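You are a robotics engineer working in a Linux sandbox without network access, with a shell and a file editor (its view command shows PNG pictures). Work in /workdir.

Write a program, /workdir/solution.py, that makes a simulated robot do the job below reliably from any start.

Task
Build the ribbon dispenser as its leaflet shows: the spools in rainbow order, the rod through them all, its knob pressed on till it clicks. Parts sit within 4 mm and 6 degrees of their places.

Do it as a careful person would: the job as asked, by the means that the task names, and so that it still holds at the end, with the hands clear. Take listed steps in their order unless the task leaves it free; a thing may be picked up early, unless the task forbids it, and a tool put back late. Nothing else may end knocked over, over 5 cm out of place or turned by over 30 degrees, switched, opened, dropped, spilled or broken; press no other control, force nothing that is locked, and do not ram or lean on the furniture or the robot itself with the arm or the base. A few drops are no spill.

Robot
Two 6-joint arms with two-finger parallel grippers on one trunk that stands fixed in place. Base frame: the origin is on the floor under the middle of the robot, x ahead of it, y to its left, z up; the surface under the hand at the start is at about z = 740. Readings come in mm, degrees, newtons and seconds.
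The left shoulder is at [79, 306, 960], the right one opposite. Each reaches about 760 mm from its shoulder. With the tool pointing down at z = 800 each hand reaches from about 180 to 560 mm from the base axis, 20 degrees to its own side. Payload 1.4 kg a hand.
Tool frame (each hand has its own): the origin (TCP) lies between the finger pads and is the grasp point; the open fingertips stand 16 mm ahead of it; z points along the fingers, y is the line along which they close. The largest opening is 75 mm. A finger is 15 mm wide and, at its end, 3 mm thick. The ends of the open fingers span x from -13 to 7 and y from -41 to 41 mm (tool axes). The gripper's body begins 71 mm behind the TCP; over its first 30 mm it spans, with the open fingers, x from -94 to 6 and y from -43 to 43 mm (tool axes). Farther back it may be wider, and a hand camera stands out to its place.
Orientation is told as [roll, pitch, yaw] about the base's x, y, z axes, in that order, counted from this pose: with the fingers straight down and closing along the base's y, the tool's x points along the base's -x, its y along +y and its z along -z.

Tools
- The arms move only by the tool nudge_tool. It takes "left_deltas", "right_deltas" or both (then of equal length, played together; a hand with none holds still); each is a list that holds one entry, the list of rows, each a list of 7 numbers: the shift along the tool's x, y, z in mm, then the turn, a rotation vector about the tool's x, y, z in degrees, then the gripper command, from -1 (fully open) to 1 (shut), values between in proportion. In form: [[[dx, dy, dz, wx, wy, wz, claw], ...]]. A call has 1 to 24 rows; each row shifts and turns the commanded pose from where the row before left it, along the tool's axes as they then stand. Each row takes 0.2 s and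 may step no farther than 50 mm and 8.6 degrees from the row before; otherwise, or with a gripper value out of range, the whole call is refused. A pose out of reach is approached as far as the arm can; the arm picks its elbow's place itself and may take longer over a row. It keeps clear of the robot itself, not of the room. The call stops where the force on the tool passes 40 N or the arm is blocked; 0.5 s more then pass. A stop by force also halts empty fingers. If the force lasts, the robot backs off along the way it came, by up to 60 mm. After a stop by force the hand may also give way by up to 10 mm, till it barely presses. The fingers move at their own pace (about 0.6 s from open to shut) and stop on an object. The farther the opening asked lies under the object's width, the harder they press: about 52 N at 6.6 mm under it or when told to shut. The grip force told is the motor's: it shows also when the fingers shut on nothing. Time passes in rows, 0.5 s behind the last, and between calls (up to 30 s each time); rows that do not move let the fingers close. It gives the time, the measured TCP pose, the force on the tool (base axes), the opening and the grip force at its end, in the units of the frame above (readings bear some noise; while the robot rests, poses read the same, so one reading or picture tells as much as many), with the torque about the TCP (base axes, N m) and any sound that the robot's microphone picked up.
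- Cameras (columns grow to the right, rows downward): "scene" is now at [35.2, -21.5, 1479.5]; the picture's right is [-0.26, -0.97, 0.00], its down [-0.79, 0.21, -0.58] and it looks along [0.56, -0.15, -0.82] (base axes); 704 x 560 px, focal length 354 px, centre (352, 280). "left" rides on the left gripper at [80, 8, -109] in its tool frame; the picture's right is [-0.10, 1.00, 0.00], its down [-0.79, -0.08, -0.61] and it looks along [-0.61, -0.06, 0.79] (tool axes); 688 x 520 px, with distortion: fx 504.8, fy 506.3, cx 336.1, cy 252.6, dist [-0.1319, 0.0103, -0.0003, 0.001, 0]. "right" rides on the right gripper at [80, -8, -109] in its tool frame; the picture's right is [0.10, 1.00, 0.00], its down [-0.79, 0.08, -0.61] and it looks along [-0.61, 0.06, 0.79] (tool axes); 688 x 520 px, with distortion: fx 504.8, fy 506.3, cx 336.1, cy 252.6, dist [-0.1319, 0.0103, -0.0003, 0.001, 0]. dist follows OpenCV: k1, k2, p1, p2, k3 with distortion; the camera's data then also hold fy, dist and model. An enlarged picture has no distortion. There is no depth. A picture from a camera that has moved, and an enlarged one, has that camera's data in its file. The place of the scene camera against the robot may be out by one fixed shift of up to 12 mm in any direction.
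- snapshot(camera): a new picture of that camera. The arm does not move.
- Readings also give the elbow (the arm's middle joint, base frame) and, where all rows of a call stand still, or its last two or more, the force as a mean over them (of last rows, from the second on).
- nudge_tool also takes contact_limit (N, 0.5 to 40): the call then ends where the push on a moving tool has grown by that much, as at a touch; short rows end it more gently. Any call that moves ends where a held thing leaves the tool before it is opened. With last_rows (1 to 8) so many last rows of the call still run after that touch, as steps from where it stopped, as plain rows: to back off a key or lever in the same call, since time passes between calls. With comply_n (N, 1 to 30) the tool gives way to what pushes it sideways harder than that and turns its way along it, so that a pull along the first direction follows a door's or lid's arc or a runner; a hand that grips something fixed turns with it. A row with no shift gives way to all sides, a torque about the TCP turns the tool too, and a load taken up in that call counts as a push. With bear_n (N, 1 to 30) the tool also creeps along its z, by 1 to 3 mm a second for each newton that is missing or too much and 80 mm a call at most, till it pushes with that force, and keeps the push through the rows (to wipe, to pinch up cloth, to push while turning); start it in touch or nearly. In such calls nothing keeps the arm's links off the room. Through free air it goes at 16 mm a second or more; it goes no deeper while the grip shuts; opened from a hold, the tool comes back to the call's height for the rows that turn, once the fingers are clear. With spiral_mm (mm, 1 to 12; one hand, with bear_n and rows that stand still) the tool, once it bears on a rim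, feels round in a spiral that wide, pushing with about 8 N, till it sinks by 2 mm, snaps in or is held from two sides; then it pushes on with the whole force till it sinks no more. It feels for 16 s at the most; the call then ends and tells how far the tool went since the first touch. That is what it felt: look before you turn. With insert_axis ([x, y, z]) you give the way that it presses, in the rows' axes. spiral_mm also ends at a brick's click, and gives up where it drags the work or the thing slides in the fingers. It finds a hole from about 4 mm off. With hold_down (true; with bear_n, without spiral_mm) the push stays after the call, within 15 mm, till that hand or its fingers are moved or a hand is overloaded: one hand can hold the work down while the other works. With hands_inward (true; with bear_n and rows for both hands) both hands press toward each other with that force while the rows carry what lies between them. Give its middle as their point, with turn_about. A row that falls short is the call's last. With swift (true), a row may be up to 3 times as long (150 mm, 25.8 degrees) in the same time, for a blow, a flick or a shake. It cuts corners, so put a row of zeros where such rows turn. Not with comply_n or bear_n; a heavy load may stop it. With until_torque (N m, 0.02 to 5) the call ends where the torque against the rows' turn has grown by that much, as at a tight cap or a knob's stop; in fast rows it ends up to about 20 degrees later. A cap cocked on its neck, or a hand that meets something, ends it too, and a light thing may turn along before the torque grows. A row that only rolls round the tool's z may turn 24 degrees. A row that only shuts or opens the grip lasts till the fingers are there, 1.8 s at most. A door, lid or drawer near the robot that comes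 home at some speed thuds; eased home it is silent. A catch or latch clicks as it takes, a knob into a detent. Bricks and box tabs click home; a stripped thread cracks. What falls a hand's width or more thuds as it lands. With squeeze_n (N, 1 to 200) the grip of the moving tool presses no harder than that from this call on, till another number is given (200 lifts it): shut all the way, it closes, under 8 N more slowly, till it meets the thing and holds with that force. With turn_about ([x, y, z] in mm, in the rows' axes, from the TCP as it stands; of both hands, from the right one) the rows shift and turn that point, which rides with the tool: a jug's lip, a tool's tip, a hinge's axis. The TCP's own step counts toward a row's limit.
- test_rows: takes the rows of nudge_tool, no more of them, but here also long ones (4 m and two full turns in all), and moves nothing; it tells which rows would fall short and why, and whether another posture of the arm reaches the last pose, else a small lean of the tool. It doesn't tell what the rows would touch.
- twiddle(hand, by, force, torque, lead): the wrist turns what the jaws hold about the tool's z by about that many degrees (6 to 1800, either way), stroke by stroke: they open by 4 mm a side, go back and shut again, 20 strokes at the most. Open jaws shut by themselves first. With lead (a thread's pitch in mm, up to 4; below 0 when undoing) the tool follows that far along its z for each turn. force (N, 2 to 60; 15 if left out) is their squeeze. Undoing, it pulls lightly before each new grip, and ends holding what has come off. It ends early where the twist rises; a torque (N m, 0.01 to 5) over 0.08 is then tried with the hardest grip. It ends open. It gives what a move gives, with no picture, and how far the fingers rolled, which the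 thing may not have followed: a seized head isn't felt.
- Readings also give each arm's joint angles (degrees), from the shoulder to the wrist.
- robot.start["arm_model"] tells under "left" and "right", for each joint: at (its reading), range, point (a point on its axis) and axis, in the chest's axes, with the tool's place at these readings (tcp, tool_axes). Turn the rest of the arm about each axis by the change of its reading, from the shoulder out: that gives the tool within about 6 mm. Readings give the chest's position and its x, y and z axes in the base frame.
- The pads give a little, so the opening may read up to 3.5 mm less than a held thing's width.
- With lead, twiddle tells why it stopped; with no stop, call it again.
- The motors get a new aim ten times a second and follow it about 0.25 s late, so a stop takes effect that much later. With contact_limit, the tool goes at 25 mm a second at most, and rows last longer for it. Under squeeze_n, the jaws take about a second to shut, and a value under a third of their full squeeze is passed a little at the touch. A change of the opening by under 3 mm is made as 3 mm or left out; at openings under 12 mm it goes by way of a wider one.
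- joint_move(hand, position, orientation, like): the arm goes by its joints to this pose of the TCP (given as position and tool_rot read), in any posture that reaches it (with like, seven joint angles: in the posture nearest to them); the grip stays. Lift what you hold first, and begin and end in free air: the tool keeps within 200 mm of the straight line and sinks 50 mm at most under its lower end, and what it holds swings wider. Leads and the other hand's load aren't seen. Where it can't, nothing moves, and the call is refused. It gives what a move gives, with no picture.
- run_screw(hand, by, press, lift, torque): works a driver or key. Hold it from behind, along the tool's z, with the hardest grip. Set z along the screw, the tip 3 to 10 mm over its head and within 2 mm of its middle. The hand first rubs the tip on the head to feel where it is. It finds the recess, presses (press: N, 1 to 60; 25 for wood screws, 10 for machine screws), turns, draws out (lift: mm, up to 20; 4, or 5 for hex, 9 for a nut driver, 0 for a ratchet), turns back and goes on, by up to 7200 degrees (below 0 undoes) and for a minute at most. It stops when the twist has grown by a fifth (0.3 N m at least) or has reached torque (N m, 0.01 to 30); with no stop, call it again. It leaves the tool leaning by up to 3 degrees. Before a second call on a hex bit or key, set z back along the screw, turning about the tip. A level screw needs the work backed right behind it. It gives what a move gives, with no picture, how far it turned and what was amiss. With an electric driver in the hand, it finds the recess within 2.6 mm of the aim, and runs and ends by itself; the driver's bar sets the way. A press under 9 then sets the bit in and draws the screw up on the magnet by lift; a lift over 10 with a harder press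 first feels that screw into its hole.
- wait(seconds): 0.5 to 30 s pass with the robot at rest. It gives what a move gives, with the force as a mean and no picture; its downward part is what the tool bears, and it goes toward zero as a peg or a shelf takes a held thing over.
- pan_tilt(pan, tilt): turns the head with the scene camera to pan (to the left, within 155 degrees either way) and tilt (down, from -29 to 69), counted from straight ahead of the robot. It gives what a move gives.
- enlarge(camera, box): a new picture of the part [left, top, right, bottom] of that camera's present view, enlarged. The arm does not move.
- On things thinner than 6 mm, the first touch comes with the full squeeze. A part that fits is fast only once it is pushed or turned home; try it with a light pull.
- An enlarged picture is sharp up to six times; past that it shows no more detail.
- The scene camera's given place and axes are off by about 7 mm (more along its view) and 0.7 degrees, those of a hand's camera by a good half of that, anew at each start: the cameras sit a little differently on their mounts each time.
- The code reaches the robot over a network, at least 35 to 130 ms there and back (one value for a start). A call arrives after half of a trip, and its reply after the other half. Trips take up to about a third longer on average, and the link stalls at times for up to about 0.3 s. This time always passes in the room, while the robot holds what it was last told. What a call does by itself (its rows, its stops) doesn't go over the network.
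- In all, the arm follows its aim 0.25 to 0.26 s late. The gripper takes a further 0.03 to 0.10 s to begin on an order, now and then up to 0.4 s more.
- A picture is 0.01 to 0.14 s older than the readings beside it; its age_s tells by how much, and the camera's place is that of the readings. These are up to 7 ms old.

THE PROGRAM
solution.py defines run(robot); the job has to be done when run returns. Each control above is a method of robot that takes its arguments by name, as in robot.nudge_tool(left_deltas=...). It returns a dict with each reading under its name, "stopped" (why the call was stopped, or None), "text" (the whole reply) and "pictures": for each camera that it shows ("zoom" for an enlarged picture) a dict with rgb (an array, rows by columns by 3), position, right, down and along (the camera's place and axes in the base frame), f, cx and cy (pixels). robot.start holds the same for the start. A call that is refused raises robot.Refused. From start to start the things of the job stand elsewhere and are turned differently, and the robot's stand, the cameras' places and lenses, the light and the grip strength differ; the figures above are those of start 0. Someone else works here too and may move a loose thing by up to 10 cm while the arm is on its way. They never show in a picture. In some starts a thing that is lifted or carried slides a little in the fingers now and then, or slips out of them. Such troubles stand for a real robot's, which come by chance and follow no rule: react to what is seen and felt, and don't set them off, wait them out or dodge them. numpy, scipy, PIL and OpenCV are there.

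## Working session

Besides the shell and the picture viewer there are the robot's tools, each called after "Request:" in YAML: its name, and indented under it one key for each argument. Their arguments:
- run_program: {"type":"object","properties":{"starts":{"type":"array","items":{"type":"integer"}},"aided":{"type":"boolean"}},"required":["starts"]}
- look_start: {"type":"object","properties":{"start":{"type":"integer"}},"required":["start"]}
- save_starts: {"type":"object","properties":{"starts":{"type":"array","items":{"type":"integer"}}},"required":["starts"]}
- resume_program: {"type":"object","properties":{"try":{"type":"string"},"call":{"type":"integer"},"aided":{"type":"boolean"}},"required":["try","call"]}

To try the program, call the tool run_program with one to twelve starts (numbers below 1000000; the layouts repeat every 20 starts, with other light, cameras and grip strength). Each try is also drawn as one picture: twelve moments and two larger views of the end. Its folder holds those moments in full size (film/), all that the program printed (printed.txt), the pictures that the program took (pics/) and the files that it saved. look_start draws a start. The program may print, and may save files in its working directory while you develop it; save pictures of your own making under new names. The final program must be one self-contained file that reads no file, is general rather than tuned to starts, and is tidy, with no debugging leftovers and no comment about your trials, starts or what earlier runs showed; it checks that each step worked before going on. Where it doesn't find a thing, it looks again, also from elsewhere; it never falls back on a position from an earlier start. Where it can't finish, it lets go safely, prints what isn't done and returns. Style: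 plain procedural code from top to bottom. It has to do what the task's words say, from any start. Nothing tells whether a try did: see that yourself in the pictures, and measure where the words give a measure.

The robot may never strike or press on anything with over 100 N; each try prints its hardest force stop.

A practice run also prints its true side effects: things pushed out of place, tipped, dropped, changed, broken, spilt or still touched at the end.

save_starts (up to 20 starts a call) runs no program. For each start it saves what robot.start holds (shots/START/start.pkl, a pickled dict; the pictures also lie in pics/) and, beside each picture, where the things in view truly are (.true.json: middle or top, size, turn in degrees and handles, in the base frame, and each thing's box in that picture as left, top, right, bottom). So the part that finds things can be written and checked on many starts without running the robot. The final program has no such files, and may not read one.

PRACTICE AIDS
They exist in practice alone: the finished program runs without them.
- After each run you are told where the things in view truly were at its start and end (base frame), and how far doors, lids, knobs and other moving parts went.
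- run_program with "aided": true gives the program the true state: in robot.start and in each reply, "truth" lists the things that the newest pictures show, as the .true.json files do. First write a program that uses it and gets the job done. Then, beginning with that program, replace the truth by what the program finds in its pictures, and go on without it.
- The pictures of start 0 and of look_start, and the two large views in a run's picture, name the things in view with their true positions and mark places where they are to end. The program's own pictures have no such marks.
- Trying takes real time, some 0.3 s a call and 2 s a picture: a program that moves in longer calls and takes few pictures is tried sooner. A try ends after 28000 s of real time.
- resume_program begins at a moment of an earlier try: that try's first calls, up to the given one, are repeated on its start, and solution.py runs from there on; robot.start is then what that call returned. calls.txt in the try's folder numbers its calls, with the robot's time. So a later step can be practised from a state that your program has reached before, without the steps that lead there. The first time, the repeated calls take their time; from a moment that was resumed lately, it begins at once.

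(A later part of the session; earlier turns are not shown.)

```bash
cd /workdir; ls; wc -l src/*; cat dev/cfg.json; cat dev/build.sh
```

```text
__pycache__
dev
pics
runs
shots
solution.py
src
start0
   90 src/a_geom.py
  211 src/b_shapes.py
  112 src/c_arm.py
  236 src/d_vision.py
  104 src/e_motion.py
  171 src/f_look.py
  186 src/g_find.py
  144 src/h_plan.py
  165 src/i_hands.py
  183 src/j_task.py
  276 src/k_run.py
 1878 total
{"calls":2600}
#!/bin/bash
# build.sh [extra dev file]: concatenates src into solution.py
cd /workdir; cat src/[a-y]_*.py $@ > solution.py; python3 -m py_compile solution.py && wc -l solution.py
```

```bash
cd /workdir; cat src/a_geom.py src/b_shapes.py src/c_arm.py
```

```text
import re
from functools import lru_cache

import cv2
import numpy as np
from scipy.spatial import ConvexHull
from scipy.spatial.transform import Rotation

# ---------------------------------------------------------------- poses (4 x 4 matrices, mm)

X, Y, Z = np.eye(3)
DOWN = np.diag([-1.0, 1.0, -1.0, 1.0])


def shift(x=0.0, y=0.0, z=0.0):
    T = np.eye(4)
    T[:3, 3] = x, y, z
    return T


def turn(axis, degrees):
    T = np.eye(4)
    T[:3, :3] = cv2.Rodrigues(np.radians(degrees) * np.asarray(axis, float))[0]
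    return T


def inv(T):
    U = np.eye(4)
    U[:3, :3] = T[:3, :3].T
    U[:3, 3] = -T[:3, :3].T @ T[:3, 3]
    return U


def apply(T, points):
    return np.asarray(points, float) @ T[:3, :3].T + T[:3, 3]


def twist(step):
    """The pose for a shift (mm) and a rotation vector (degrees)."""
    return shift(*step[:3]) @ turn(step[3:], 1.0)


def untwist(T):
    return np.r_[T[:3, 3], Rotation.from_matrix(T[:3, :3]).as_rotvec(degrees=True)]


def offset(A, B):
    """The shift and turn that take pose A to pose B, along the axes that both are given in."""
    return np.r_[B[:3, 3] - A[:3, 3], untwist(B @ inv(A))[3:]]


def moved(T, step):
    """Pose T shifted, and turned about its own origin, along the axes that it is given in."""
    U = turn(step[3:], 1.0) @ T
    U[:3, 3] = T[:3, 3] + step[:3]
    return U


def norm(v):
    return float(np.linalg.norm(v))


def both_parts(T):
    """Takes a shift and turn along a pose's own axes to the axes that the pose is given in."""
    return np.kron(np.eye(2), T[:3, :3])


def doubt_at(doubt, frame, pose):
    """A doubt (sigmas or a covariance) about steps of one frame, as the covariance of steps of a pose fixed to it."""
    link = inv(pose) @ frame
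    spread = both_parts(link)
    spread[:3, 3:] = np.radians(np.cross(link[:3, 3], link[:3, :3].T)).T
    return spread @ (np.diag(np.square(doubt)) if np.ndim(doubt) == 1 else doubt) @ spread.T


def lifted(T, height):
    return shift(0, 0, height) @ T


def tool_pose(position, yaw=0.0, lean=(0.0, 0.0)):
    """A tool that points down, leaned about x and y and then turned about the vertical."""
    return shift(*position) @ turn(Z, yaw) @ turn([*lean, 0], 1.0) @ DOWN


def tool_numbers(T):
    """The position, yaw and lean of a tool's pose, as one row."""
    axis = np.cross(-Z, T[:3, 2])
    lean = axis * np.degrees(np.arctan2(norm(axis), -T[2, 2])) / max(norm(axis), 1e-9)
    upright = turn(lean, -1.0) @ T @ DOWN
    return np.r_[T[:3, 3], np.degrees(np.arctan2(upright[1, 0], upright[0, 0])), (lean @ upright[:3, :3])[:2]]


# ---------------------------------------------------------------- shapes: edges to look for, solids that hide them

def new_shape():
    return {"points": np.zeros((0, 3)), "tangents": np.zeros((0, 3)), "line": np.zeros(0, bool),
            "drums": [], "solids": []}


def add_edge(shape, a, b, step=2.0, line=False):
    a, b = np.array(a, float), np.array(b, float)
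    count = max(1, round(norm(b - a) / step))
    along = np.linspace(0, 1, count + 2)[1:-1, None]
    shape["points"] = np.vstack([shape["points"], a + along * (b - a)])
    shape["tangents"] = np.vstack([shape["tangents"], np.tile((b - a) / norm(b - a), (count, 1))])
    shape["line"] = np.r_[shape["line"], np.full(count, line)]


def add_loop(shape, corners, step=2.0):
    for a, b in zip(corners, np.roll(corners, -1, axis=0)):
        add_edge(shape, a, b, step)


def add_solid(shape, corners):
    corners = np.array(corners, float)
    planes = np.unique(ConvexHull(corners).equations.round(5), axis=0)
    middle = (corners.min(0) + corners.max(0)) / 2
    shape["solids"].append((planes, middle, np.linalg.norm(corners - middle, axis=1).max(), corners))


def box_corners(xs, ys, zs):
    return [(x, y, z) for x in xs for y in ys for z in zs]


def rectangle(xs, ys, z):
    return np.array([(xs[0], ys[0], z), (xs[1], ys[0], z), (xs[1], ys[1], z), (xs[0], ys[1], z)], float)


def arc(radius, y, z=0.0, first=0.0, last=360.0, step=2.0):
    """Points of a circle round an axis that runs along y at height z."""
    count = max(12, round(np.radians(last - first) * radius / step))
    angles = np.radians(np.linspace(first, last, count + 1))
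    return np.c_[radius * np.cos(angles), np.full(count + 1, y), z + radius * np.sin(angles)]


def add_ring(shape, radius, y, z=0.0):
    add_loop(shape, arc(radius, y, z)[:-1], 4.0)


def add_drum(shape, radius, y0, y1, rims=True):
    shape["drums"].append((radius, y0, y1))
    add_solid(shape, np.vstack([arc(radius, y, step=radius / 4)[:-1] for y in (y0, y1)]))
    for y in (y0, y1) if rims else ():
        add_ring(shape, radius, y)


def add_sheet(shape, outline, across):
    """The edges of a flat part: its outline on both faces, and the short edges at its corners."""
    outline, across = np.array(outline, float), np.array(across, float)
    for side in (-0.5, 0.5):
        add_loop(shape, outline + side * across)
    for before, corner, after in zip(np.roll(outline, 1, 0), outline, np.roll(outline, -1, 0)):
        if (corner - before) @ (after - corner) < 0.5 * norm(corner - before) * norm(after - corner):
            add_edge(shape, corner - across / 2, corner + across / 2, 1.0)


# The kit's frame has its origin on the mat under the middle of the base board, z up and y along the rod.

BOARD_TOP, SLOT_FLOOR, AXIS_HEIGHT, PLATE_TOP = 20.0, 8.0, 48.0, 92.0
PLATE_Y, DIVIDER_YS, RAIL_X = 91.0, (-60.0, -30.0, 0.0, 30.0, 60.0), 37.0


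def board_shape():
    shape = new_shape()
    add_loop(shape, rectangle((-51.9, 51.9), (-111.9, 111.9), BOARD_TOP), 3.0)
    add_solid(shape, box_corners((-52, 52), (-112, 112), (0, BOARD_TOP)))
    for y, half in [(-PLATE_Y, 3.4), (PLATE_Y, 3.4)] + [(y, 2.4) for y in DIVIDER_YS]:
        for side in (-1, 1):
            add_edge(shape, (-28.4, y + side * half, BOARD_TOP), (28.4, y + side * half, BOARD_TOP), 3.0)
            add_edge(shape, (side * 28.45, y - half, BOARD_TOP), (side * 28.45, y + half, BOARD_TOP), 1.0)
    for y in range(-75, 76, 30):
        for x in (-19, 19):
            add_solid(shape, box_corners((x - 2.5, x + 2.5), (y - 10, y + 10), (BOARD_TOP, BOARD_TOP + 3)))
    return shape


def mat_shape():
    shape = new_shape()
    add_loop(shape, rectangle((-160.3, 159.6), (-389.8, 389.8), 0), 6.0)
    for x in range(-140, 141, 20):
        add_edge(shape, (x - 0.1, -385, 0), (x - 0.1, 385, 0), 8.0, True)
    for y in range(-370, 371, 20):
        add_edge(shape, (-155, y - 0.1, 0), (155, y - 0.1, 0), 8.0, True)
    return shape


def plate_shape():
    shape = new_shape()
    half = [(28, 0), (28, 12.4), (48, 12.4), (48, 84), (40.4, 84), (40.4, 74), (33.6, 74), (33.6, 84)]
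    add_sheet(shape, [(x, 0, z) for x, z in half] + [(-x, 0, z) for x, z in half[::-1]], 6 * Y)
    for y in (-3, 3):
        add_ring(shape, 5.9, y, 40)
    for xs, zs in (((-28, 28), (0, 20)), ((-48, 48), (12.4, 74)), ((-33.6, 33.6), (70, 84)),
                   ((40.4, 48), (70, 84)), ((-48, -40.4), (70, 84))):
        add_solid(shape, box_corners(xs, (-3, 3), zs))
    return shape


def divider_shape():
    shape = new_shape()
    outline = np.vstack([arc(28, 0, 46, 0, 180, 4.0), [(-28, 0, 0), (28, 0, 0)]])
    add_sheet(shape, outline, 4 * Y)
    add_solid(shape, np.vstack([outline - 2 * Y, outline + 2 * Y]))
    for y in (-2, 2):
        add_ring(shape, 9, y, 40)
    return shape


def spool_shape():
    shape = new_shape()
    add_drum(shape, 26.3, -9.8, 9.8, False)
    add_drum(shape, 28, -11, -9.8)
    add_drum(shape, 28, 9.8, 11)
    for y in (-11, 11):
        add_ring(shape, 10, y)
        add_ring(shape, 15.2, y)
    return shape


def rod_shape():
    shape = new_shape()
    add_drum(shape, 5, -91, 109.8, False)
    add_drum(shape, 12, -110, -92.5)
    for radius, y in ((8.9, -113), (10.5, -91), (5, 109.8), (2.6, 113)):
        add_ring(shape, radius, y)
    return shape


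def knob_shape():
    shape = new_shape()
    add_drum(shape, 11.9, -11.5, 8.4)
    add_solid(shape, np.vstack([arc(11.9, 8.4, step=3.0)[:-1], arc(9.1, 11.5, step=3.0)[:-1]]))
    add_ring(shape, 9.1, 11.5)
    add_ring(shape, 5.2, -11.5)
    return shape


def rail_shape():
    shape = new_shape()
    half = [(87.6, 0), (87.6, 10), (94.4, 10), (94.4, 0), (108, 0), (108, 20)]
    add_sheet(shape, [(0, y, z) for y, z in half] + [(0, -y, z) for y, z in half[::-1]], 6 * X)
    for ys, zs in (((-108, 108), (10, 20)), ((-87.6, 87.6), (0, 15)), ((94.4, 108), (0, 15)), ((-108, -94.4), (0, 15))):
        add_solid(shape, box_corners((-3, 3), ys, zs))
    return shape


def trunk_shape():
    """The block that the arms stand on, in the robot's frame."""
    shape = new_shape()
    add_solid(shape, box_corners((-62, 160), (-400, 400), (700, 880)))
    return shape


def finger_outline(width):
    """The edges of the fingers that their own camera sees against the room, in the tool's frame."""
    shape = new_shape()
    for side in (-1, 1):
        for a, b, step in (((6.57, 4.34, 5), (6.65, 7.78, -14), 1.0), ((6.82, 11.27, -22), (6.79, 23.0, -50), 2.0),
                           ((-18.0, 0.16, 0), (-46.0, 2.02, -31.4), 2.0), ((6.0, 0.7, 15.3), (6.0, 1.8, 15.3), 0.3)):
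            add_edge(shape, *((x, side * (width / 2 + y), z) for x, y, z in (a, b)), step)
    return shape


@lru_cache(maxsize=None)
def gripper_shape(width):
    """The gripper with its wrist and camera, a little oversize, in the tool's frame."""
    shape = new_shape()
    sections = [(16, -5.5, 3), (-14, -31, 8.3), (-52, -76, 24.5), (-72, -94, 27)]
    for side in (-1, 1):
        for pair in zip(sections, sections[1:]):
            corners = [(x, side * (width / 2 + y), z) for z, back, thick in pair for x in (back, 7.2) for y in (0, thick)]
            add_solid(shape, corners)
            for a, b in zip(corners[:4], corners[4:]):
                add_edge(shape, a, b, 2.5)
    body, wrist, camera = ((-96, 10), (-47, 47), (-101, -64)), ((-94, -10), (-34, 34), (-205, -101)), ((62, 102), (-26, 26), (-132, -92))
    for spans in (body, wrist):
        add_solid(shape, box_corners(*spans))
    for spans in (body, wrist, camera):
        for z in spans[2]:
            add_loop(shape, rectangle(*spans[:2], z), 8.0)
    shape["points"] = np.vstack([shape["points"], *(solid[3] for solid in shape["solids"])])
    return shape


SHAPES = {"board": board_shape(), "mat": mat_shape(), "plate": plate_shape(), "divider": divider_shape(),
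          "spool": spool_shape(), "rod": rod_shape(), "knob": knob_shape(), "rail": rail_shape()}
TRUNK = {"shape": trunk_shape(), "pose": np.eye(4)}


def gap_to(points, thing):
    """How far the nearest of these points is from a thing; below zero if it is inside."""
    local, gap = apply(inv(thing["pose"]), points), 50.0
    for planes, middle, radius, _ in thing["shape"]["solids"]:
        near = local[np.sum((local - middle) ** 2, axis=1) < (radius + 15) ** 2]
        if len(near):
            gap = min(gap, (near @ planes[:, :3].T + planes[:, 3]).max(1).min())
    return gap


def gap_between(one, other):
    return min(gap_to(apply(a["pose"], a["shape"]["points"]), b) for a, b in ((one, other), (other, one)))


# ---------------------------------------------------------------- the arms: reach, and where the tools truly are

HANDS = ("left", "right")
SIDE = {"left": 1, "right": -1}
OTHER = {"left": "right", "right": "left"}

# The readings are off by: joint zeros, a shift and turn of the arm's foot and of its tool, sag, and a local rest.
LOCAL_ERROR = np.array([1.2, 1.2, 0.6, 0.25, 0.25, 0.3])
ARM_ERROR = np.r_[[3.0] * 6, [14.0] * 3, [0.7] * 3, [4.0] * 3, [1.0] * 3, [1.0] * 6, LOCAL_ERROR]


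def told_tool(reading, hand):
    pose = shift(*reading[hand + "_position"])
    pose[:3, :3] = Rotation.from_euler("xyz", reading[hand + "_tool_rot"], degrees=True).as_matrix()
    return pose @ DOWN


def told_camera(picture):
    pose = shift(*picture["position"])
    pose[:3, :3] = Rotation.from_matrix(np.c_[picture["right"], picture["down"], picture["along"]]).as_matrix()
    return pose


def unknown_errors():
    return {"errors": np.zeros(len(ARM_ERROR)), "doubt": np.diag(ARM_ERROR ** 2)}


def new_arm(start, hand):
    """An arm's state. Its geometry is given in its own plane: axes across, out and up, and joints as up + i out."""
    model, joints = start["arm_model"][hand], [0, 1, 3, 4, 5, 6]
    points, axes = np.array(model["point"])[joints] + start["chest position"], np.array(model["axis"])[joints]
    wrist = points[4] + axes[4] * (axes[4] @ (points[5] - points[4]))
    plane = shift(*points[0])
    plane[:3, :3] = np.c_[axes[1], np.cross(Z, axes[1]), Z]
    senses = np.sign(np.sum(axes @ plane[:3, :3] * (Z, X, X, X, Y, -Z), axis=1))
    tool = told_tool(start, hand)
    last_link, mount = inv(tool) @ shift(*wrist - points[0]) @ plane, inv(tool) @ told_camera(start["pictures"][hand])
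    return {"plane": plane, "joints": apply(inv(plane), [*points[:4], wrist]) @ (0, -1j, 1), "last link": last_link,
            "limits": np.sort((np.array(model["range"]).T - model["at"])[:, joints] * senses, axis=0),
            "told": tool, "aim": tool, "lag": np.zeros(6), "claw": -1.0, "told mount": mount, "mount": mount,
            "held": None, "watching": False, "failed": [], **unknown_errors()}


def joint_turns(arm, tool):
    """How far each joint is from its start (radians) for a told pose of the tool, and the room left to the limits."""
    link = inv(arm["plane"]) @ tool @ arm["last link"]
    swing = np.arctan2(link[0, 3], -link[1, 3])
    link = turn(Z, -np.degrees(swing)) @ link
    nod, wag, roll = np.arctan2(-link[1, 2], link[2, 2]), np.arcsin(np.clip(link[0, 2], -1, 1)), np.arctan2(link[0, 1], link[0, 0])
    shoulder, upper, fore, hand = np.diff(arm["joints"])
    span = link[2, 3] - 1j * link[1, 3] - shoulder - hand * np.exp(1j * nod)
    bend = np.arccos(min(1, (abs(span) ** 2 - abs(upper) ** 2 - abs(fore) ** 2) / (2 * abs(upper * fore))))
    elbow = bend - np.angle(fore / upper)
    lift = np.angle(span / (upper + fore * np.exp(1j * elbow)))
    turns = np.array([swing, lift, elbow, nod - lift - elbow, wag, roll])
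    low, high = arm["limits"] - np.degrees(turns)
    return turns, min(-low.max(), high.min(), abs(upper) + abs(fore) - abs(span) - 5)


def joint_axes(arm, tool):
    """A point on each joint's axis and the axis itself, for a told pose of the tool."""
    turns = joint_turns(arm, tool)[0]
    plane, nods = arm["plane"] @ turn(Z, np.degrees(turns[0])), np.cumsum([0, *turns[1:4]])
    flat = np.cumsum([0, *np.diff(arm["joints"]) * np.exp(1j * nods), 0])
    axes = np.array([Z, X, X, X, (0, np.cos(nods[3]), np.sin(nods[3]))]) @ plane[:3, :3].T
    return apply(plane, np.c_[np.zeros(6), -flat.imag, flat.real]), np.vstack([axes, -(tool @ arm["last link"])[:3, 2]])


def error_slopes(job, hand, told):
    """How the tool's true pose depends on the arm's errors, for a told pose in the kit's frame."""
    points, axes = joint_axes(job[hand], job["kit"] @ told)
    points, axes = apply(inv(job["kit"]), points), axes @ job["kit"][:3, :3]
    by_joint = np.vstack([np.radians(np.cross(axes, told[:3, 3] - points)).T, axes.T])
    by_foot = np.eye(6)
    by_foot[:3, 3:] = np.radians(np.cross(np.eye(3), told[:3, 3])).T
    return np.hstack([by_joint, by_foot, both_parts(told), by_joint * by_joint[2] / np.radians(300), np.eye(6)])


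def told_now(job, hand):
    return inv(job["kit"]) @ job[hand]["told"]


def tool_now(job, hand):
    """The best guess of the tool's true pose, in the kit's frame."""
    told = told_now(job, hand)
    return moved(told, error_slopes(job, hand, told) @ job[hand]["errors"])


def told_for(job, hand, pose):
    """What the robot will tell, in its own frame, when the tool truly has this pose."""
    told = pose
    for _ in range(2):
        told = moved(pose, -error_slopes(job, hand, told) @ job[hand]["errors"])
    return job["kit"] @ told


def forget_local_error(arm, travel):
    keep = np.r_[np.ones(len(ARM_ERROR) - 6), np.full(6, 0.9 * np.exp(-travel / 80))]
    arm["errors"] = arm["errors"] * keep
    arm["doubt"] = arm["doubt"] * np.outer(keep, keep) + np.diag((1 - keep ** 2) * ARM_ERROR ** 2)


def learn_error(job, hand, seen, noise):
    """Take a measured pose of the tool into the arm's error model (a Kalman filter)."""
    arm, told = job[hand], told_now(job, hand)
    slopes = error_slopes(job, hand, told)
    gain = arm["doubt"] @ slopes.T @ np.linalg.inv(slopes @ arm["doubt"] @ slopes.T + noise)
    arm["errors"] = arm["errors"] + gain @ (offset(told, seen) - slopes @ arm["errors"])
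    doubt = arm["doubt"] - gain @ slopes @ arm["doubt"]
    arm["doubt"] = (doubt + doubt.T) / 2
```

```bash
cd /workdir; cat src/d_vision.py src/e_motion.py
```

```text
# ---------------------------------------------------------------- pictures and edge fitting

def make_view(picture):
    """A picture without distortion, with its pinhole data and the camera's pose as the robot tells it."""
    rgb = picture["rgb"].astype(np.float32)
    f, cx, cy = picture["f"], picture["cx"] - 0.5, picture["cy"] - 0.5
    valid = np.ones(rgb.shape[:2], np.uint8)
    if "dist" in picture:
        lens = np.array([[f, 0, cx], [0, picture["fy"], cy], [0, 0, 1]])
        cx, cy = cx + 30, cy + 20
        maps = cv2.initUndistortRectifyMap(lens, np.array(picture["dist"]), None,
                                           np.array([[f, 0, cx], [0, f, cy], [0, 0, 1]]),
                                           (rgb.shape[1] + 60, rgb.shape[0] + 40), cv2.CV_32FC1)
        rgb = cv2.remap(rgb, *maps, cv2.INTER_CUBIC, borderMode=cv2.BORDER_REPLICATE)
        valid = cv2.remap(valid, *maps, cv2.INTER_NEAREST)
    valid = cv2.erode(valid, np.ones((9, 9), np.uint8), borderValue=0)
    rgb = cv2.GaussianBlur(rgb, (0, 0), 0.7)
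    return {"rgb": rgb, "tone": np.log(np.maximum(rgb, 0) + 25), "valid": valid, "f": f, "centre": np.array([cx, cy]),
            "told": told_camera(picture), "pose": told_camera(picture), "riders": []}


def project(view, points):
    """Pixels of points that are given in the camera's frame."""
    return view["f"] * points[..., :2] / np.maximum(points[..., 2:], 1e-3) + view["centre"]


def pixel_values(image, pixels):
    """The image at the nearest pixels; zero outside of it."""
    u, v = np.rint(np.clip(pixels[..., 0], -1, 9999)).astype(int), np.rint(np.clip(pixels[..., 1], -1, 9999)).astype(int)
    inside = (u >= 0) & (v >= 0) & (u < image.shape[1]) & (v < image.shape[0])
    values = image[np.where(inside, v, 0), np.where(inside, u, 0)]
    values[~inside] = 0
    return values


def hidden(eye, points, things):
    """Which points a solid of these things hides from the eye."""
    result = np.zeros(len(points), bool)
    for thing in things:
        back = inv(thing["pose"])
        start = apply(back, eye)
        rays = apply(back, points) - start
        length = np.linalg.norm(rays, axis=1)
        rays /= length[:, None]
        for planes, middle, radius, _ in thing["shape"]["solids"]:
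            along = rays @ (middle - start)
            near = np.flatnonzero((norm(middle - start) ** 2 - along ** 2 < radius ** 2) & (along < length + radius) & ~result)
            if len(near):
                slope = rays[near] @ planes[:, :3].T
                reach = -(planes[:, :3] @ start + planes[:, 3] + 0.04) / np.where(np.abs(slope) < 1e-9, 1e-9, slope)
                enter = np.where(slope <= -1e-9, reach, 0).max(1)
                leave = np.where(slope > -1e-9, reach, 1e9).min(1)
                result[near] = (enter < leave) & (enter < length[near] - 0.2)
    return result


def thing_edges(thing, eye):
    """Points along a thing's edges and along the outlines of its round parts, with their directions."""
    shape = thing["shape"]
    points, tangents, line = [shape["points"]], [shape["tangents"]], [shape["line"]]
    x, _, z = apply(inv(thing["pose"]), eye)
    for radius, y0, y1 in shape["drums"]:
        if np.hypot(x, z) > radius:
            ys = np.linspace(y0, y1, round((y1 - y0) / 2) + 2)[1:-1]
            for angle in np.arctan2(z, x) + np.array([-1, 1]) * np.arccos(radius / np.hypot(x, z)):
                points.append(radius * np.array([np.cos(angle), 0, np.sin(angle)]) + ys[:, None] * Y)
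                tangents.append(np.tile(Y, (len(ys), 1)))
                line.append(np.zeros(len(ys), bool))
    return apply(thing["pose"], np.vstack(points)), np.vstack(tangents) @ thing["pose"][:3, :3].T, np.concatenate(line)


def visible_edges(view, things, others=(), margin=0):
    """The edges of these things that the view should show."""
    eye = view["pose"][:3, 3]
    points, tangents, line = (np.concatenate(c) for c in zip(*[thing_edges(thing, eye) for thing in things]))
    local = apply(inv(view["pose"]), points)
    pixels = project(view, local)
    size = np.array(view["valid"].shape[::-1])
    keep = (local[:, 2] > 25) & np.all((pixels > -margin) & (pixels < size + margin), axis=1)
    keep &= np.abs(np.sum(tangents * (points - eye), axis=1)) < 0.97 * np.linalg.norm(local, axis=1)
    riders = [dict(thing, pose=view["pose"] @ thing["pose"]) for thing in view["riders"]]
    keep[keep] = ~hidden(eye, points[keep], [*riders, *things, *others])
    return points[keep], tangents[keep], line[keep]


def edge_pixels(view, points, tangents):
    """Pixels of edge points and the unit normals of the edges in the picture."""
    back = inv(view["pose"])
    pixels = project(view, apply(back, points))
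    along = project(view, apply(back, points + 0.1 * tangents)) - pixels
    along /= np.linalg.norm(along, axis=1, keepdims=True) + 1e-12
    return pixels, np.c_[-along[:, 1], along[:, 0]]


def find_edges(view, pixels, normals, line, reach):
    """Up to four edges (or bright lines) across each pixel's normal: their distances and their strengths."""
    steps = np.arange(-reach - 3, reach + 4)
    along = np.c_[normals[:, 1], -normals[:, 0]] * np.where(line, 2.5, 0.8)[:, None]
    profile = 0
    for side in range(-2, 3):
        where = ((pixels + side * along)[:, None] + steps[:, None] * normals[:, None]).astype(np.float32)
        profile = profile + cv2.remap(view["tone"], where, None, cv2.INTER_LINEAR, borderMode=cv2.BORDER_REPLICATE) / 5
    step = np.linalg.norm(profile[:, 3:-1] - profile[:, 1:-3], axis=2) / 0.07
    grey = profile.mean(2)
    ridge = np.minimum(grey[:, 2:-2] - grey[:, :-4], grey[:, 2:-2] - grey[:, 4:])
    crest = (grey[:, 2:-2] - (grey[:, :-4] + grey[:, 4:]) / 2) / 0.015
    response = np.where(line[:, None], crest, step)
    before, here, after = response[:, :-2], response[:, 1:-1], response[:, 2:]
    peak = (here >= before) & (here > after) & (here > 0.6) & (~line[:, None] | (ridge[:, 1:-1] > 0))
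    place = steps[3:-3] + 0.5 * (before - after) / np.minimum(before - 2 * here + after, -1e-6)
    strength = np.where(peak, here, 0)
    best = np.argsort(-strength, axis=1)[:, :4]
    strength = np.take_along_axis(strength, best, 1)
    strength *= strength > 0.25 * strength[:, :1]
    strength *= pixel_values(view["valid"], pixels)[:, None]
    return np.where(strength > 0, np.take_along_axis(place, best, 1), 1e3), strength


def edge_slopes(view, points, normals, pose, is_camera):
    """How far edge pixels move along their normals for small steps of a pose along its own axes."""
    back = inv(view["pose"])
    local = apply(back, points)
    pull = np.c_[normals, -np.sum(normals * local[:, :2], axis=1) / local[:, 2]] * view["f"] / local[:, 2:]
    if is_camera:
        pull = -pull
    pull = pull @ (back @ pose)[:3, :3]
    return np.c_[pull, np.radians(np.cross(apply(inv(pose), points), pull))]


def settle_fit(slopes, places, weight, stiffness, astray, scales):
    """The robust least-squares step that lays predicted edges on found ones, held back by a prior."""
    step = np.zeros(len(astray))
    for scale in scales:
        gaps = places - (slopes @ step)[:, None]
        nearest = np.abs(gaps).argmin(1)[:, None]
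        gap, place = np.take_along_axis(gaps, nearest, 1)[:, 0], np.take_along_axis(places, nearest, 1)[:, 0]
        trust = weight * np.exp(-0.5 * np.minimum(gap / scale, 9) ** 2) * (np.abs(gap) < 4 * scale) / max(scale, 1) ** 2
        information = (slopes.T * trust) @ slopes
        step = np.linalg.solve(information + stiffness, (slopes.T * trust) @ place - stiffness @ astray)
    return step, gap, information


def stiffness_of(sigma):
    sigma = np.asarray(sigma, float)
    return np.diag(sigma ** -2.0) if sigma.ndim == 1 else np.linalg.inv(sigma)


def fit(views, subject, things, others, sigma, prior=None, reaches=(10, 5, 3)):
    """Refine the pose of a view or of a thing from the edges of the things; tell how well they match."""
    prior = subject["pose"] if prior is None else prior
    stiffness = stiffness_of(sigma)
    result = {"match": 0.0, "count": 0, "score": 0.0, "information": np.zeros((6, 6))}
    for reach in reaches:
        parts = []
        for view in views:
            points, tangents, line = visible_edges(view, things, others)
            pixels, normals = edge_pixels(view, points, tangents)
            keep = pixel_values(view["valid"], pixels) > 0
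            if keep.any():
                places, _ = find_edges(view, pixels[keep], normals[keep], line[keep], reach)
                parts.append((edge_slopes(view, points[keep], normals[keep], subject["pose"], subject is view), places, line[keep]))
        if not parts:
            return result
        slopes, places, line = (np.concatenate(c) for c in zip(*parts))
        step, gap, information = settle_fit(slopes, places, np.where(line, 0.3, 1.0), stiffness,
                                            untwist(inv(prior) @ subject["pose"]), np.geomspace(reach / 2, 0.8, 8))
        subject["pose"] = subject["pose"] @ twist(step)
        hit = np.exp(-0.5 * np.minimum(np.abs(gap), 9) ** 2)
        weight = np.where(line, 0.3, 1.0)
        result = {"match": float(hit @ weight / weight.sum()), "count": float(weight.sum()), "score": float(hit @ weight),
                  "information": information}
    return result


def edge_maps(view):
    """Half-size maps of how edge-like the picture is across each of eight directions."""
    if "maps" not in view:
        tone = cv2.resize(view["tone"], None, fx=0.5, fy=0.5, interpolation=cv2.INTER_AREA)
        du, dv = cv2.Sobel(tone, -1, 1, 0) / 4, cv2.Sobel(tone, -1, 0, 1) / 4
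        uu, vv, uv = (du * du).sum(2), (dv * dv).sum(2), (du * dv).sum(2)
        size, direction = np.sqrt(uu + vv), np.arctan2(2 * uv, uu - vv) / 2
        size = size / (size + 0.2) * (size > 0.7 * cv2.dilate(size, np.ones((3, 3), np.uint8)))
        size *= cv2.resize(view["valid"], size.shape[::-1], interpolation=cv2.INTER_NEAREST)
        maps = [size * np.cos(direction - k * np.pi / 8) ** 12 for k in range(8)]
        view["maps"] = np.array([cv2.GaussianBlur(cv2.dilate(m, np.ones((2, 2), np.uint8)), (0, 0), 1.0) for m in maps], np.float32)
    return view["maps"]


def best_slide(view, pixels, normals, reach):
    """The slide in the picture, within reach, that lays these edge pixels best on edges; and its score."""
    half = int(reach / 2)
    pad = 2 * half + 1
    if view.get("padded", (None,))[0] != pad:
        view["padded"] = pad, np.pad(edge_maps(view), ((0, 0), (pad, pad), (pad, pad)))
    windows = np.lib.stride_tricks.sliding_window_view(view["padded"][1], (pad, pad), axis=(1, 2))
    u, v = (np.clip(np.rint(pixels[:, k] / 2) + pad - half, 0, windows.shape[2 - k] - 1).astype(int) for k in (0, 1))
    total = windows[np.rint(np.arctan2(normals[:, 1], normals[:, 0]) * 8 / np.pi).astype(int) % 8, v, u].mean(0)
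    row, column = np.unravel_index(total.argmax(), total.shape)
    return 2.0 * np.array([column - half, row - half]), float(total.max())


def search(view, subject, things, others, sigma, reach, tries=60, keep=5):
    """Like fit, for a pose that is known only roughly: many guesses are slid over the picture first."""
    prior, stiffness, is_camera = subject["pose"], stiffness_of(sigma), subject is view
    points, tangents, line = visible_edges(view, things, others, reach / 2)
    stride = np.count_nonzero(~line) // 300 + 1
    points, tangents = points[~line][::stride], tangents[~line][::stride]
    guesses = [(0.0, prior)]
    spread = np.linalg.cholesky(np.linalg.inv(stiffness))
    for draw in np.random.default_rng(0).normal(size=(tries if len(points) > 10 else 0, 6)):
        pose, carry, slide, score = prior @ twist(spread @ draw), np.eye(4), None, 0.0
        wanted = edge_pixels(dict(view, pose=prior) if is_camera else view, points, tangents)[0]
        for _ in range(2):
            for _ in range(2):
                subject["pose"], carry = pose, np.eye(4) if is_camera else pose @ inv(prior)
                there = apply(carry, points)
                pixels = project(view, apply(inv(view["pose"]), there))
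                slopes = np.array([edge_slopes(view, there, np.tile(n, (len(there), 1)), pose, is_camera).mean(0) for n in np.eye(2)])
                gain = np.linalg.solve(stiffness + slopes.T @ slopes * 4, slopes.T * 4)
                pose = pose @ twist(gain @ (wanted - pixels).mean(0))
            subject["pose"], carry = pose, np.eye(4) if is_camera else pose @ inv(prior)
            if slide is None:
                pixels, normals = edge_pixels(view, apply(carry, points), tangents @ carry[:3, :3].T)
                slide, score = best_slide(view, pixels, normals, reach)
                wanted = pixels + slide
        guesses.append((score, pose))
    results = []
    for _, pose in [guesses[0], *sorted(guesses[1:], key=lambda guess: -guess[0])[:keep]]:
        subject["pose"] = pose
        result = fit([view], subject, things, others, sigma, prior, (16, 10, 5, 3))
        if not results or norm(np.linalg.solve(spread, untwist(inv(prior) @ subject["pose"]))) < 8:
            results.append((result, subject["pose"]))
    result, subject["pose"] = max(results, key=lambda r: r[0]["score"] * r[0]["match"])
    return result


# ---------------------------------------------------------------- moving

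FAST, BRISK, SLOW, CREEP = (35.0, 6.0), (15.0, 4.0), (6.0, 2.0), (1.2, 0.6)


def take_reading(job, reading):
    job["reading"] = reading
    for hand in HANDS:
        job[hand]["told"] = told_tool(reading, hand)


def width_of(job, hand):
    return job["reading"][hand + "_width"]


def path_through(start, aims, pace):
    """Poses no farther apart than the pace (mm, degrees), from a start through these aims."""
    path = []
    for aim in aims:
        first, last = tool_numbers(start), tool_numbers(aim)
        count = int(max(norm((last - first)[:3]) / pace[0], norm((last - first)[3:]) / pace[1])) + 1
        shares = np.arange(1, count + 1) / count
        if pace == FAST and count > 1:
            shares = np.r_[0.3 / count, shares[:-1], 1 - 0.4 / count, 1 - 0.1 / count, 1]
        path += [tool_pose(row[:3], row[3], row[4:]) for row in first + np.outer(shares, last - first)]
        start = aim
    return path


def rows_for(arm, aims):
    return [[[*untwist(inv(a) @ b).tolist(), arm["claw"]] for a, b in zip([arm["aim"], *aims], aims)]]


def drive(job, paths):
    """Lead the commanded poses of one or both hands along paths, as far as these are in reach; tell whether to the end."""
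    robot, length = job["robot"], max(len(path) for path in paths.values())
    for hand, path in paths.items():
        forget_local_error(job[hand], norm(offset(job[hand]["aim"], path[-1]) * [1, 1, 1, 3, 3, 3]))
    for first in range(0, length, 24):
        aims = {hand: (path + path[-1:] * length)[first:min(first + 24, length)] for hand, path in paths.items()}
        verdict = robot.test_rows(**{hand + "_deltas": rows_for(job[hand], aims[hand]) for hand in paths})["text"]
        count = min(map(int, re.findall(r"short: row (\d+)", verdict)), default=25) - 1
        aims = {hand: aims[hand][:max(count, 1)] for hand in paths}
        take_reading(job, robot.nudge_tool(**{hand + "_deltas": rows_for(job[hand], aims[hand]) for hand in paths}))
        for hand in paths:
            job[hand]["aim"] = aims[hand][-1]
        if not count or job["reading"]["stopped"] or any(fell_short(job, hand) for hand in paths):
            for hand in paths:
                job[hand]["aim"] = job[hand]["told"]
            return False
        if count < 24:
            return False
    return True


def trail(job, hand):
    """How much farther than usual the tool is behind its aim."""
    return offset(job[hand]["told"], job[hand]["aim"]) - job[hand]["lag"]


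def fell_short(job, hand):
    """Whether the tool is far more behind its aim than the push on it explains."""
    gap, push = trail(job, hand), norm(job["reading"][hand + "_ft_force"])
    return norm(gap[:3]) > 25 + 5 * push or norm(gap[3:]) > 10 + 2 * push


def came_to_rest(job, hand, trust):
    """After a move in free air: note how the tool lags, and tell whether nothing has held it back."""
    if norm(trail(job, hand)[:3]) > 16:
        return False
    job[hand]["lag"] = np.clip(job[hand]["lag"] + trust * trail(job, hand), -20, 20)
    return True


def aim_for(job, hand, pose):
    return moved(told_for(job, hand, pose), job[hand]["lag"])


def travel(job, routes, pace=FAST):
    """Take one or both tools through true poses in free air; tell whether they arrived."""
    paths = {hand: path_through(job[hand]["aim"], [aim_for(job, hand, pose) for pose in poses], pace) for hand, poses in routes.items()}
    return drive(job, paths) and all([came_to_rest(job, hand, 0.5) for hand in routes])


def set_opening(job, hand, width):
    arm = job[hand]
    arm["claw"] = float(np.clip(1 - width / 37.5, -1, 1))
    take_reading(job, job["robot"].nudge_tool(**{hand + "_deltas": rows_for(arm, [arm["aim"]] * 2)}))


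def glide(job, hand, aims, pace=SLOW):
    return drive(job, {hand: path_through(job[hand]["aim"], aims, pace)})


def run_in(job, hand, aim, away):
    """Come to an aim with each joint turning the same way as every time, so that their friction repeats."""
    by_joint = both_parts(job["kit"]) @ error_slopes(job, hand, inv(job["kit"]) @ aim)[:, :6]
    wag = -np.sign(by_joint[:3, 0] @ by_joint[:3, 4])
    away = both_parts(job["kit"]) @ np.r_[away, 0, 0, 0]
    first = moved(aim, away + by_joint @ [0.9, 0, 0, 0, 0.9 * wag, 0.9])
    path = path_through(job[hand]["aim"], [first], BRISK) + [first] + path_through(first, [moved(aim, away / 2), aim], (4.0, 1.0))
    return drive(job, {hand: path}) and came_to_rest(job, hand, 0.85)
```

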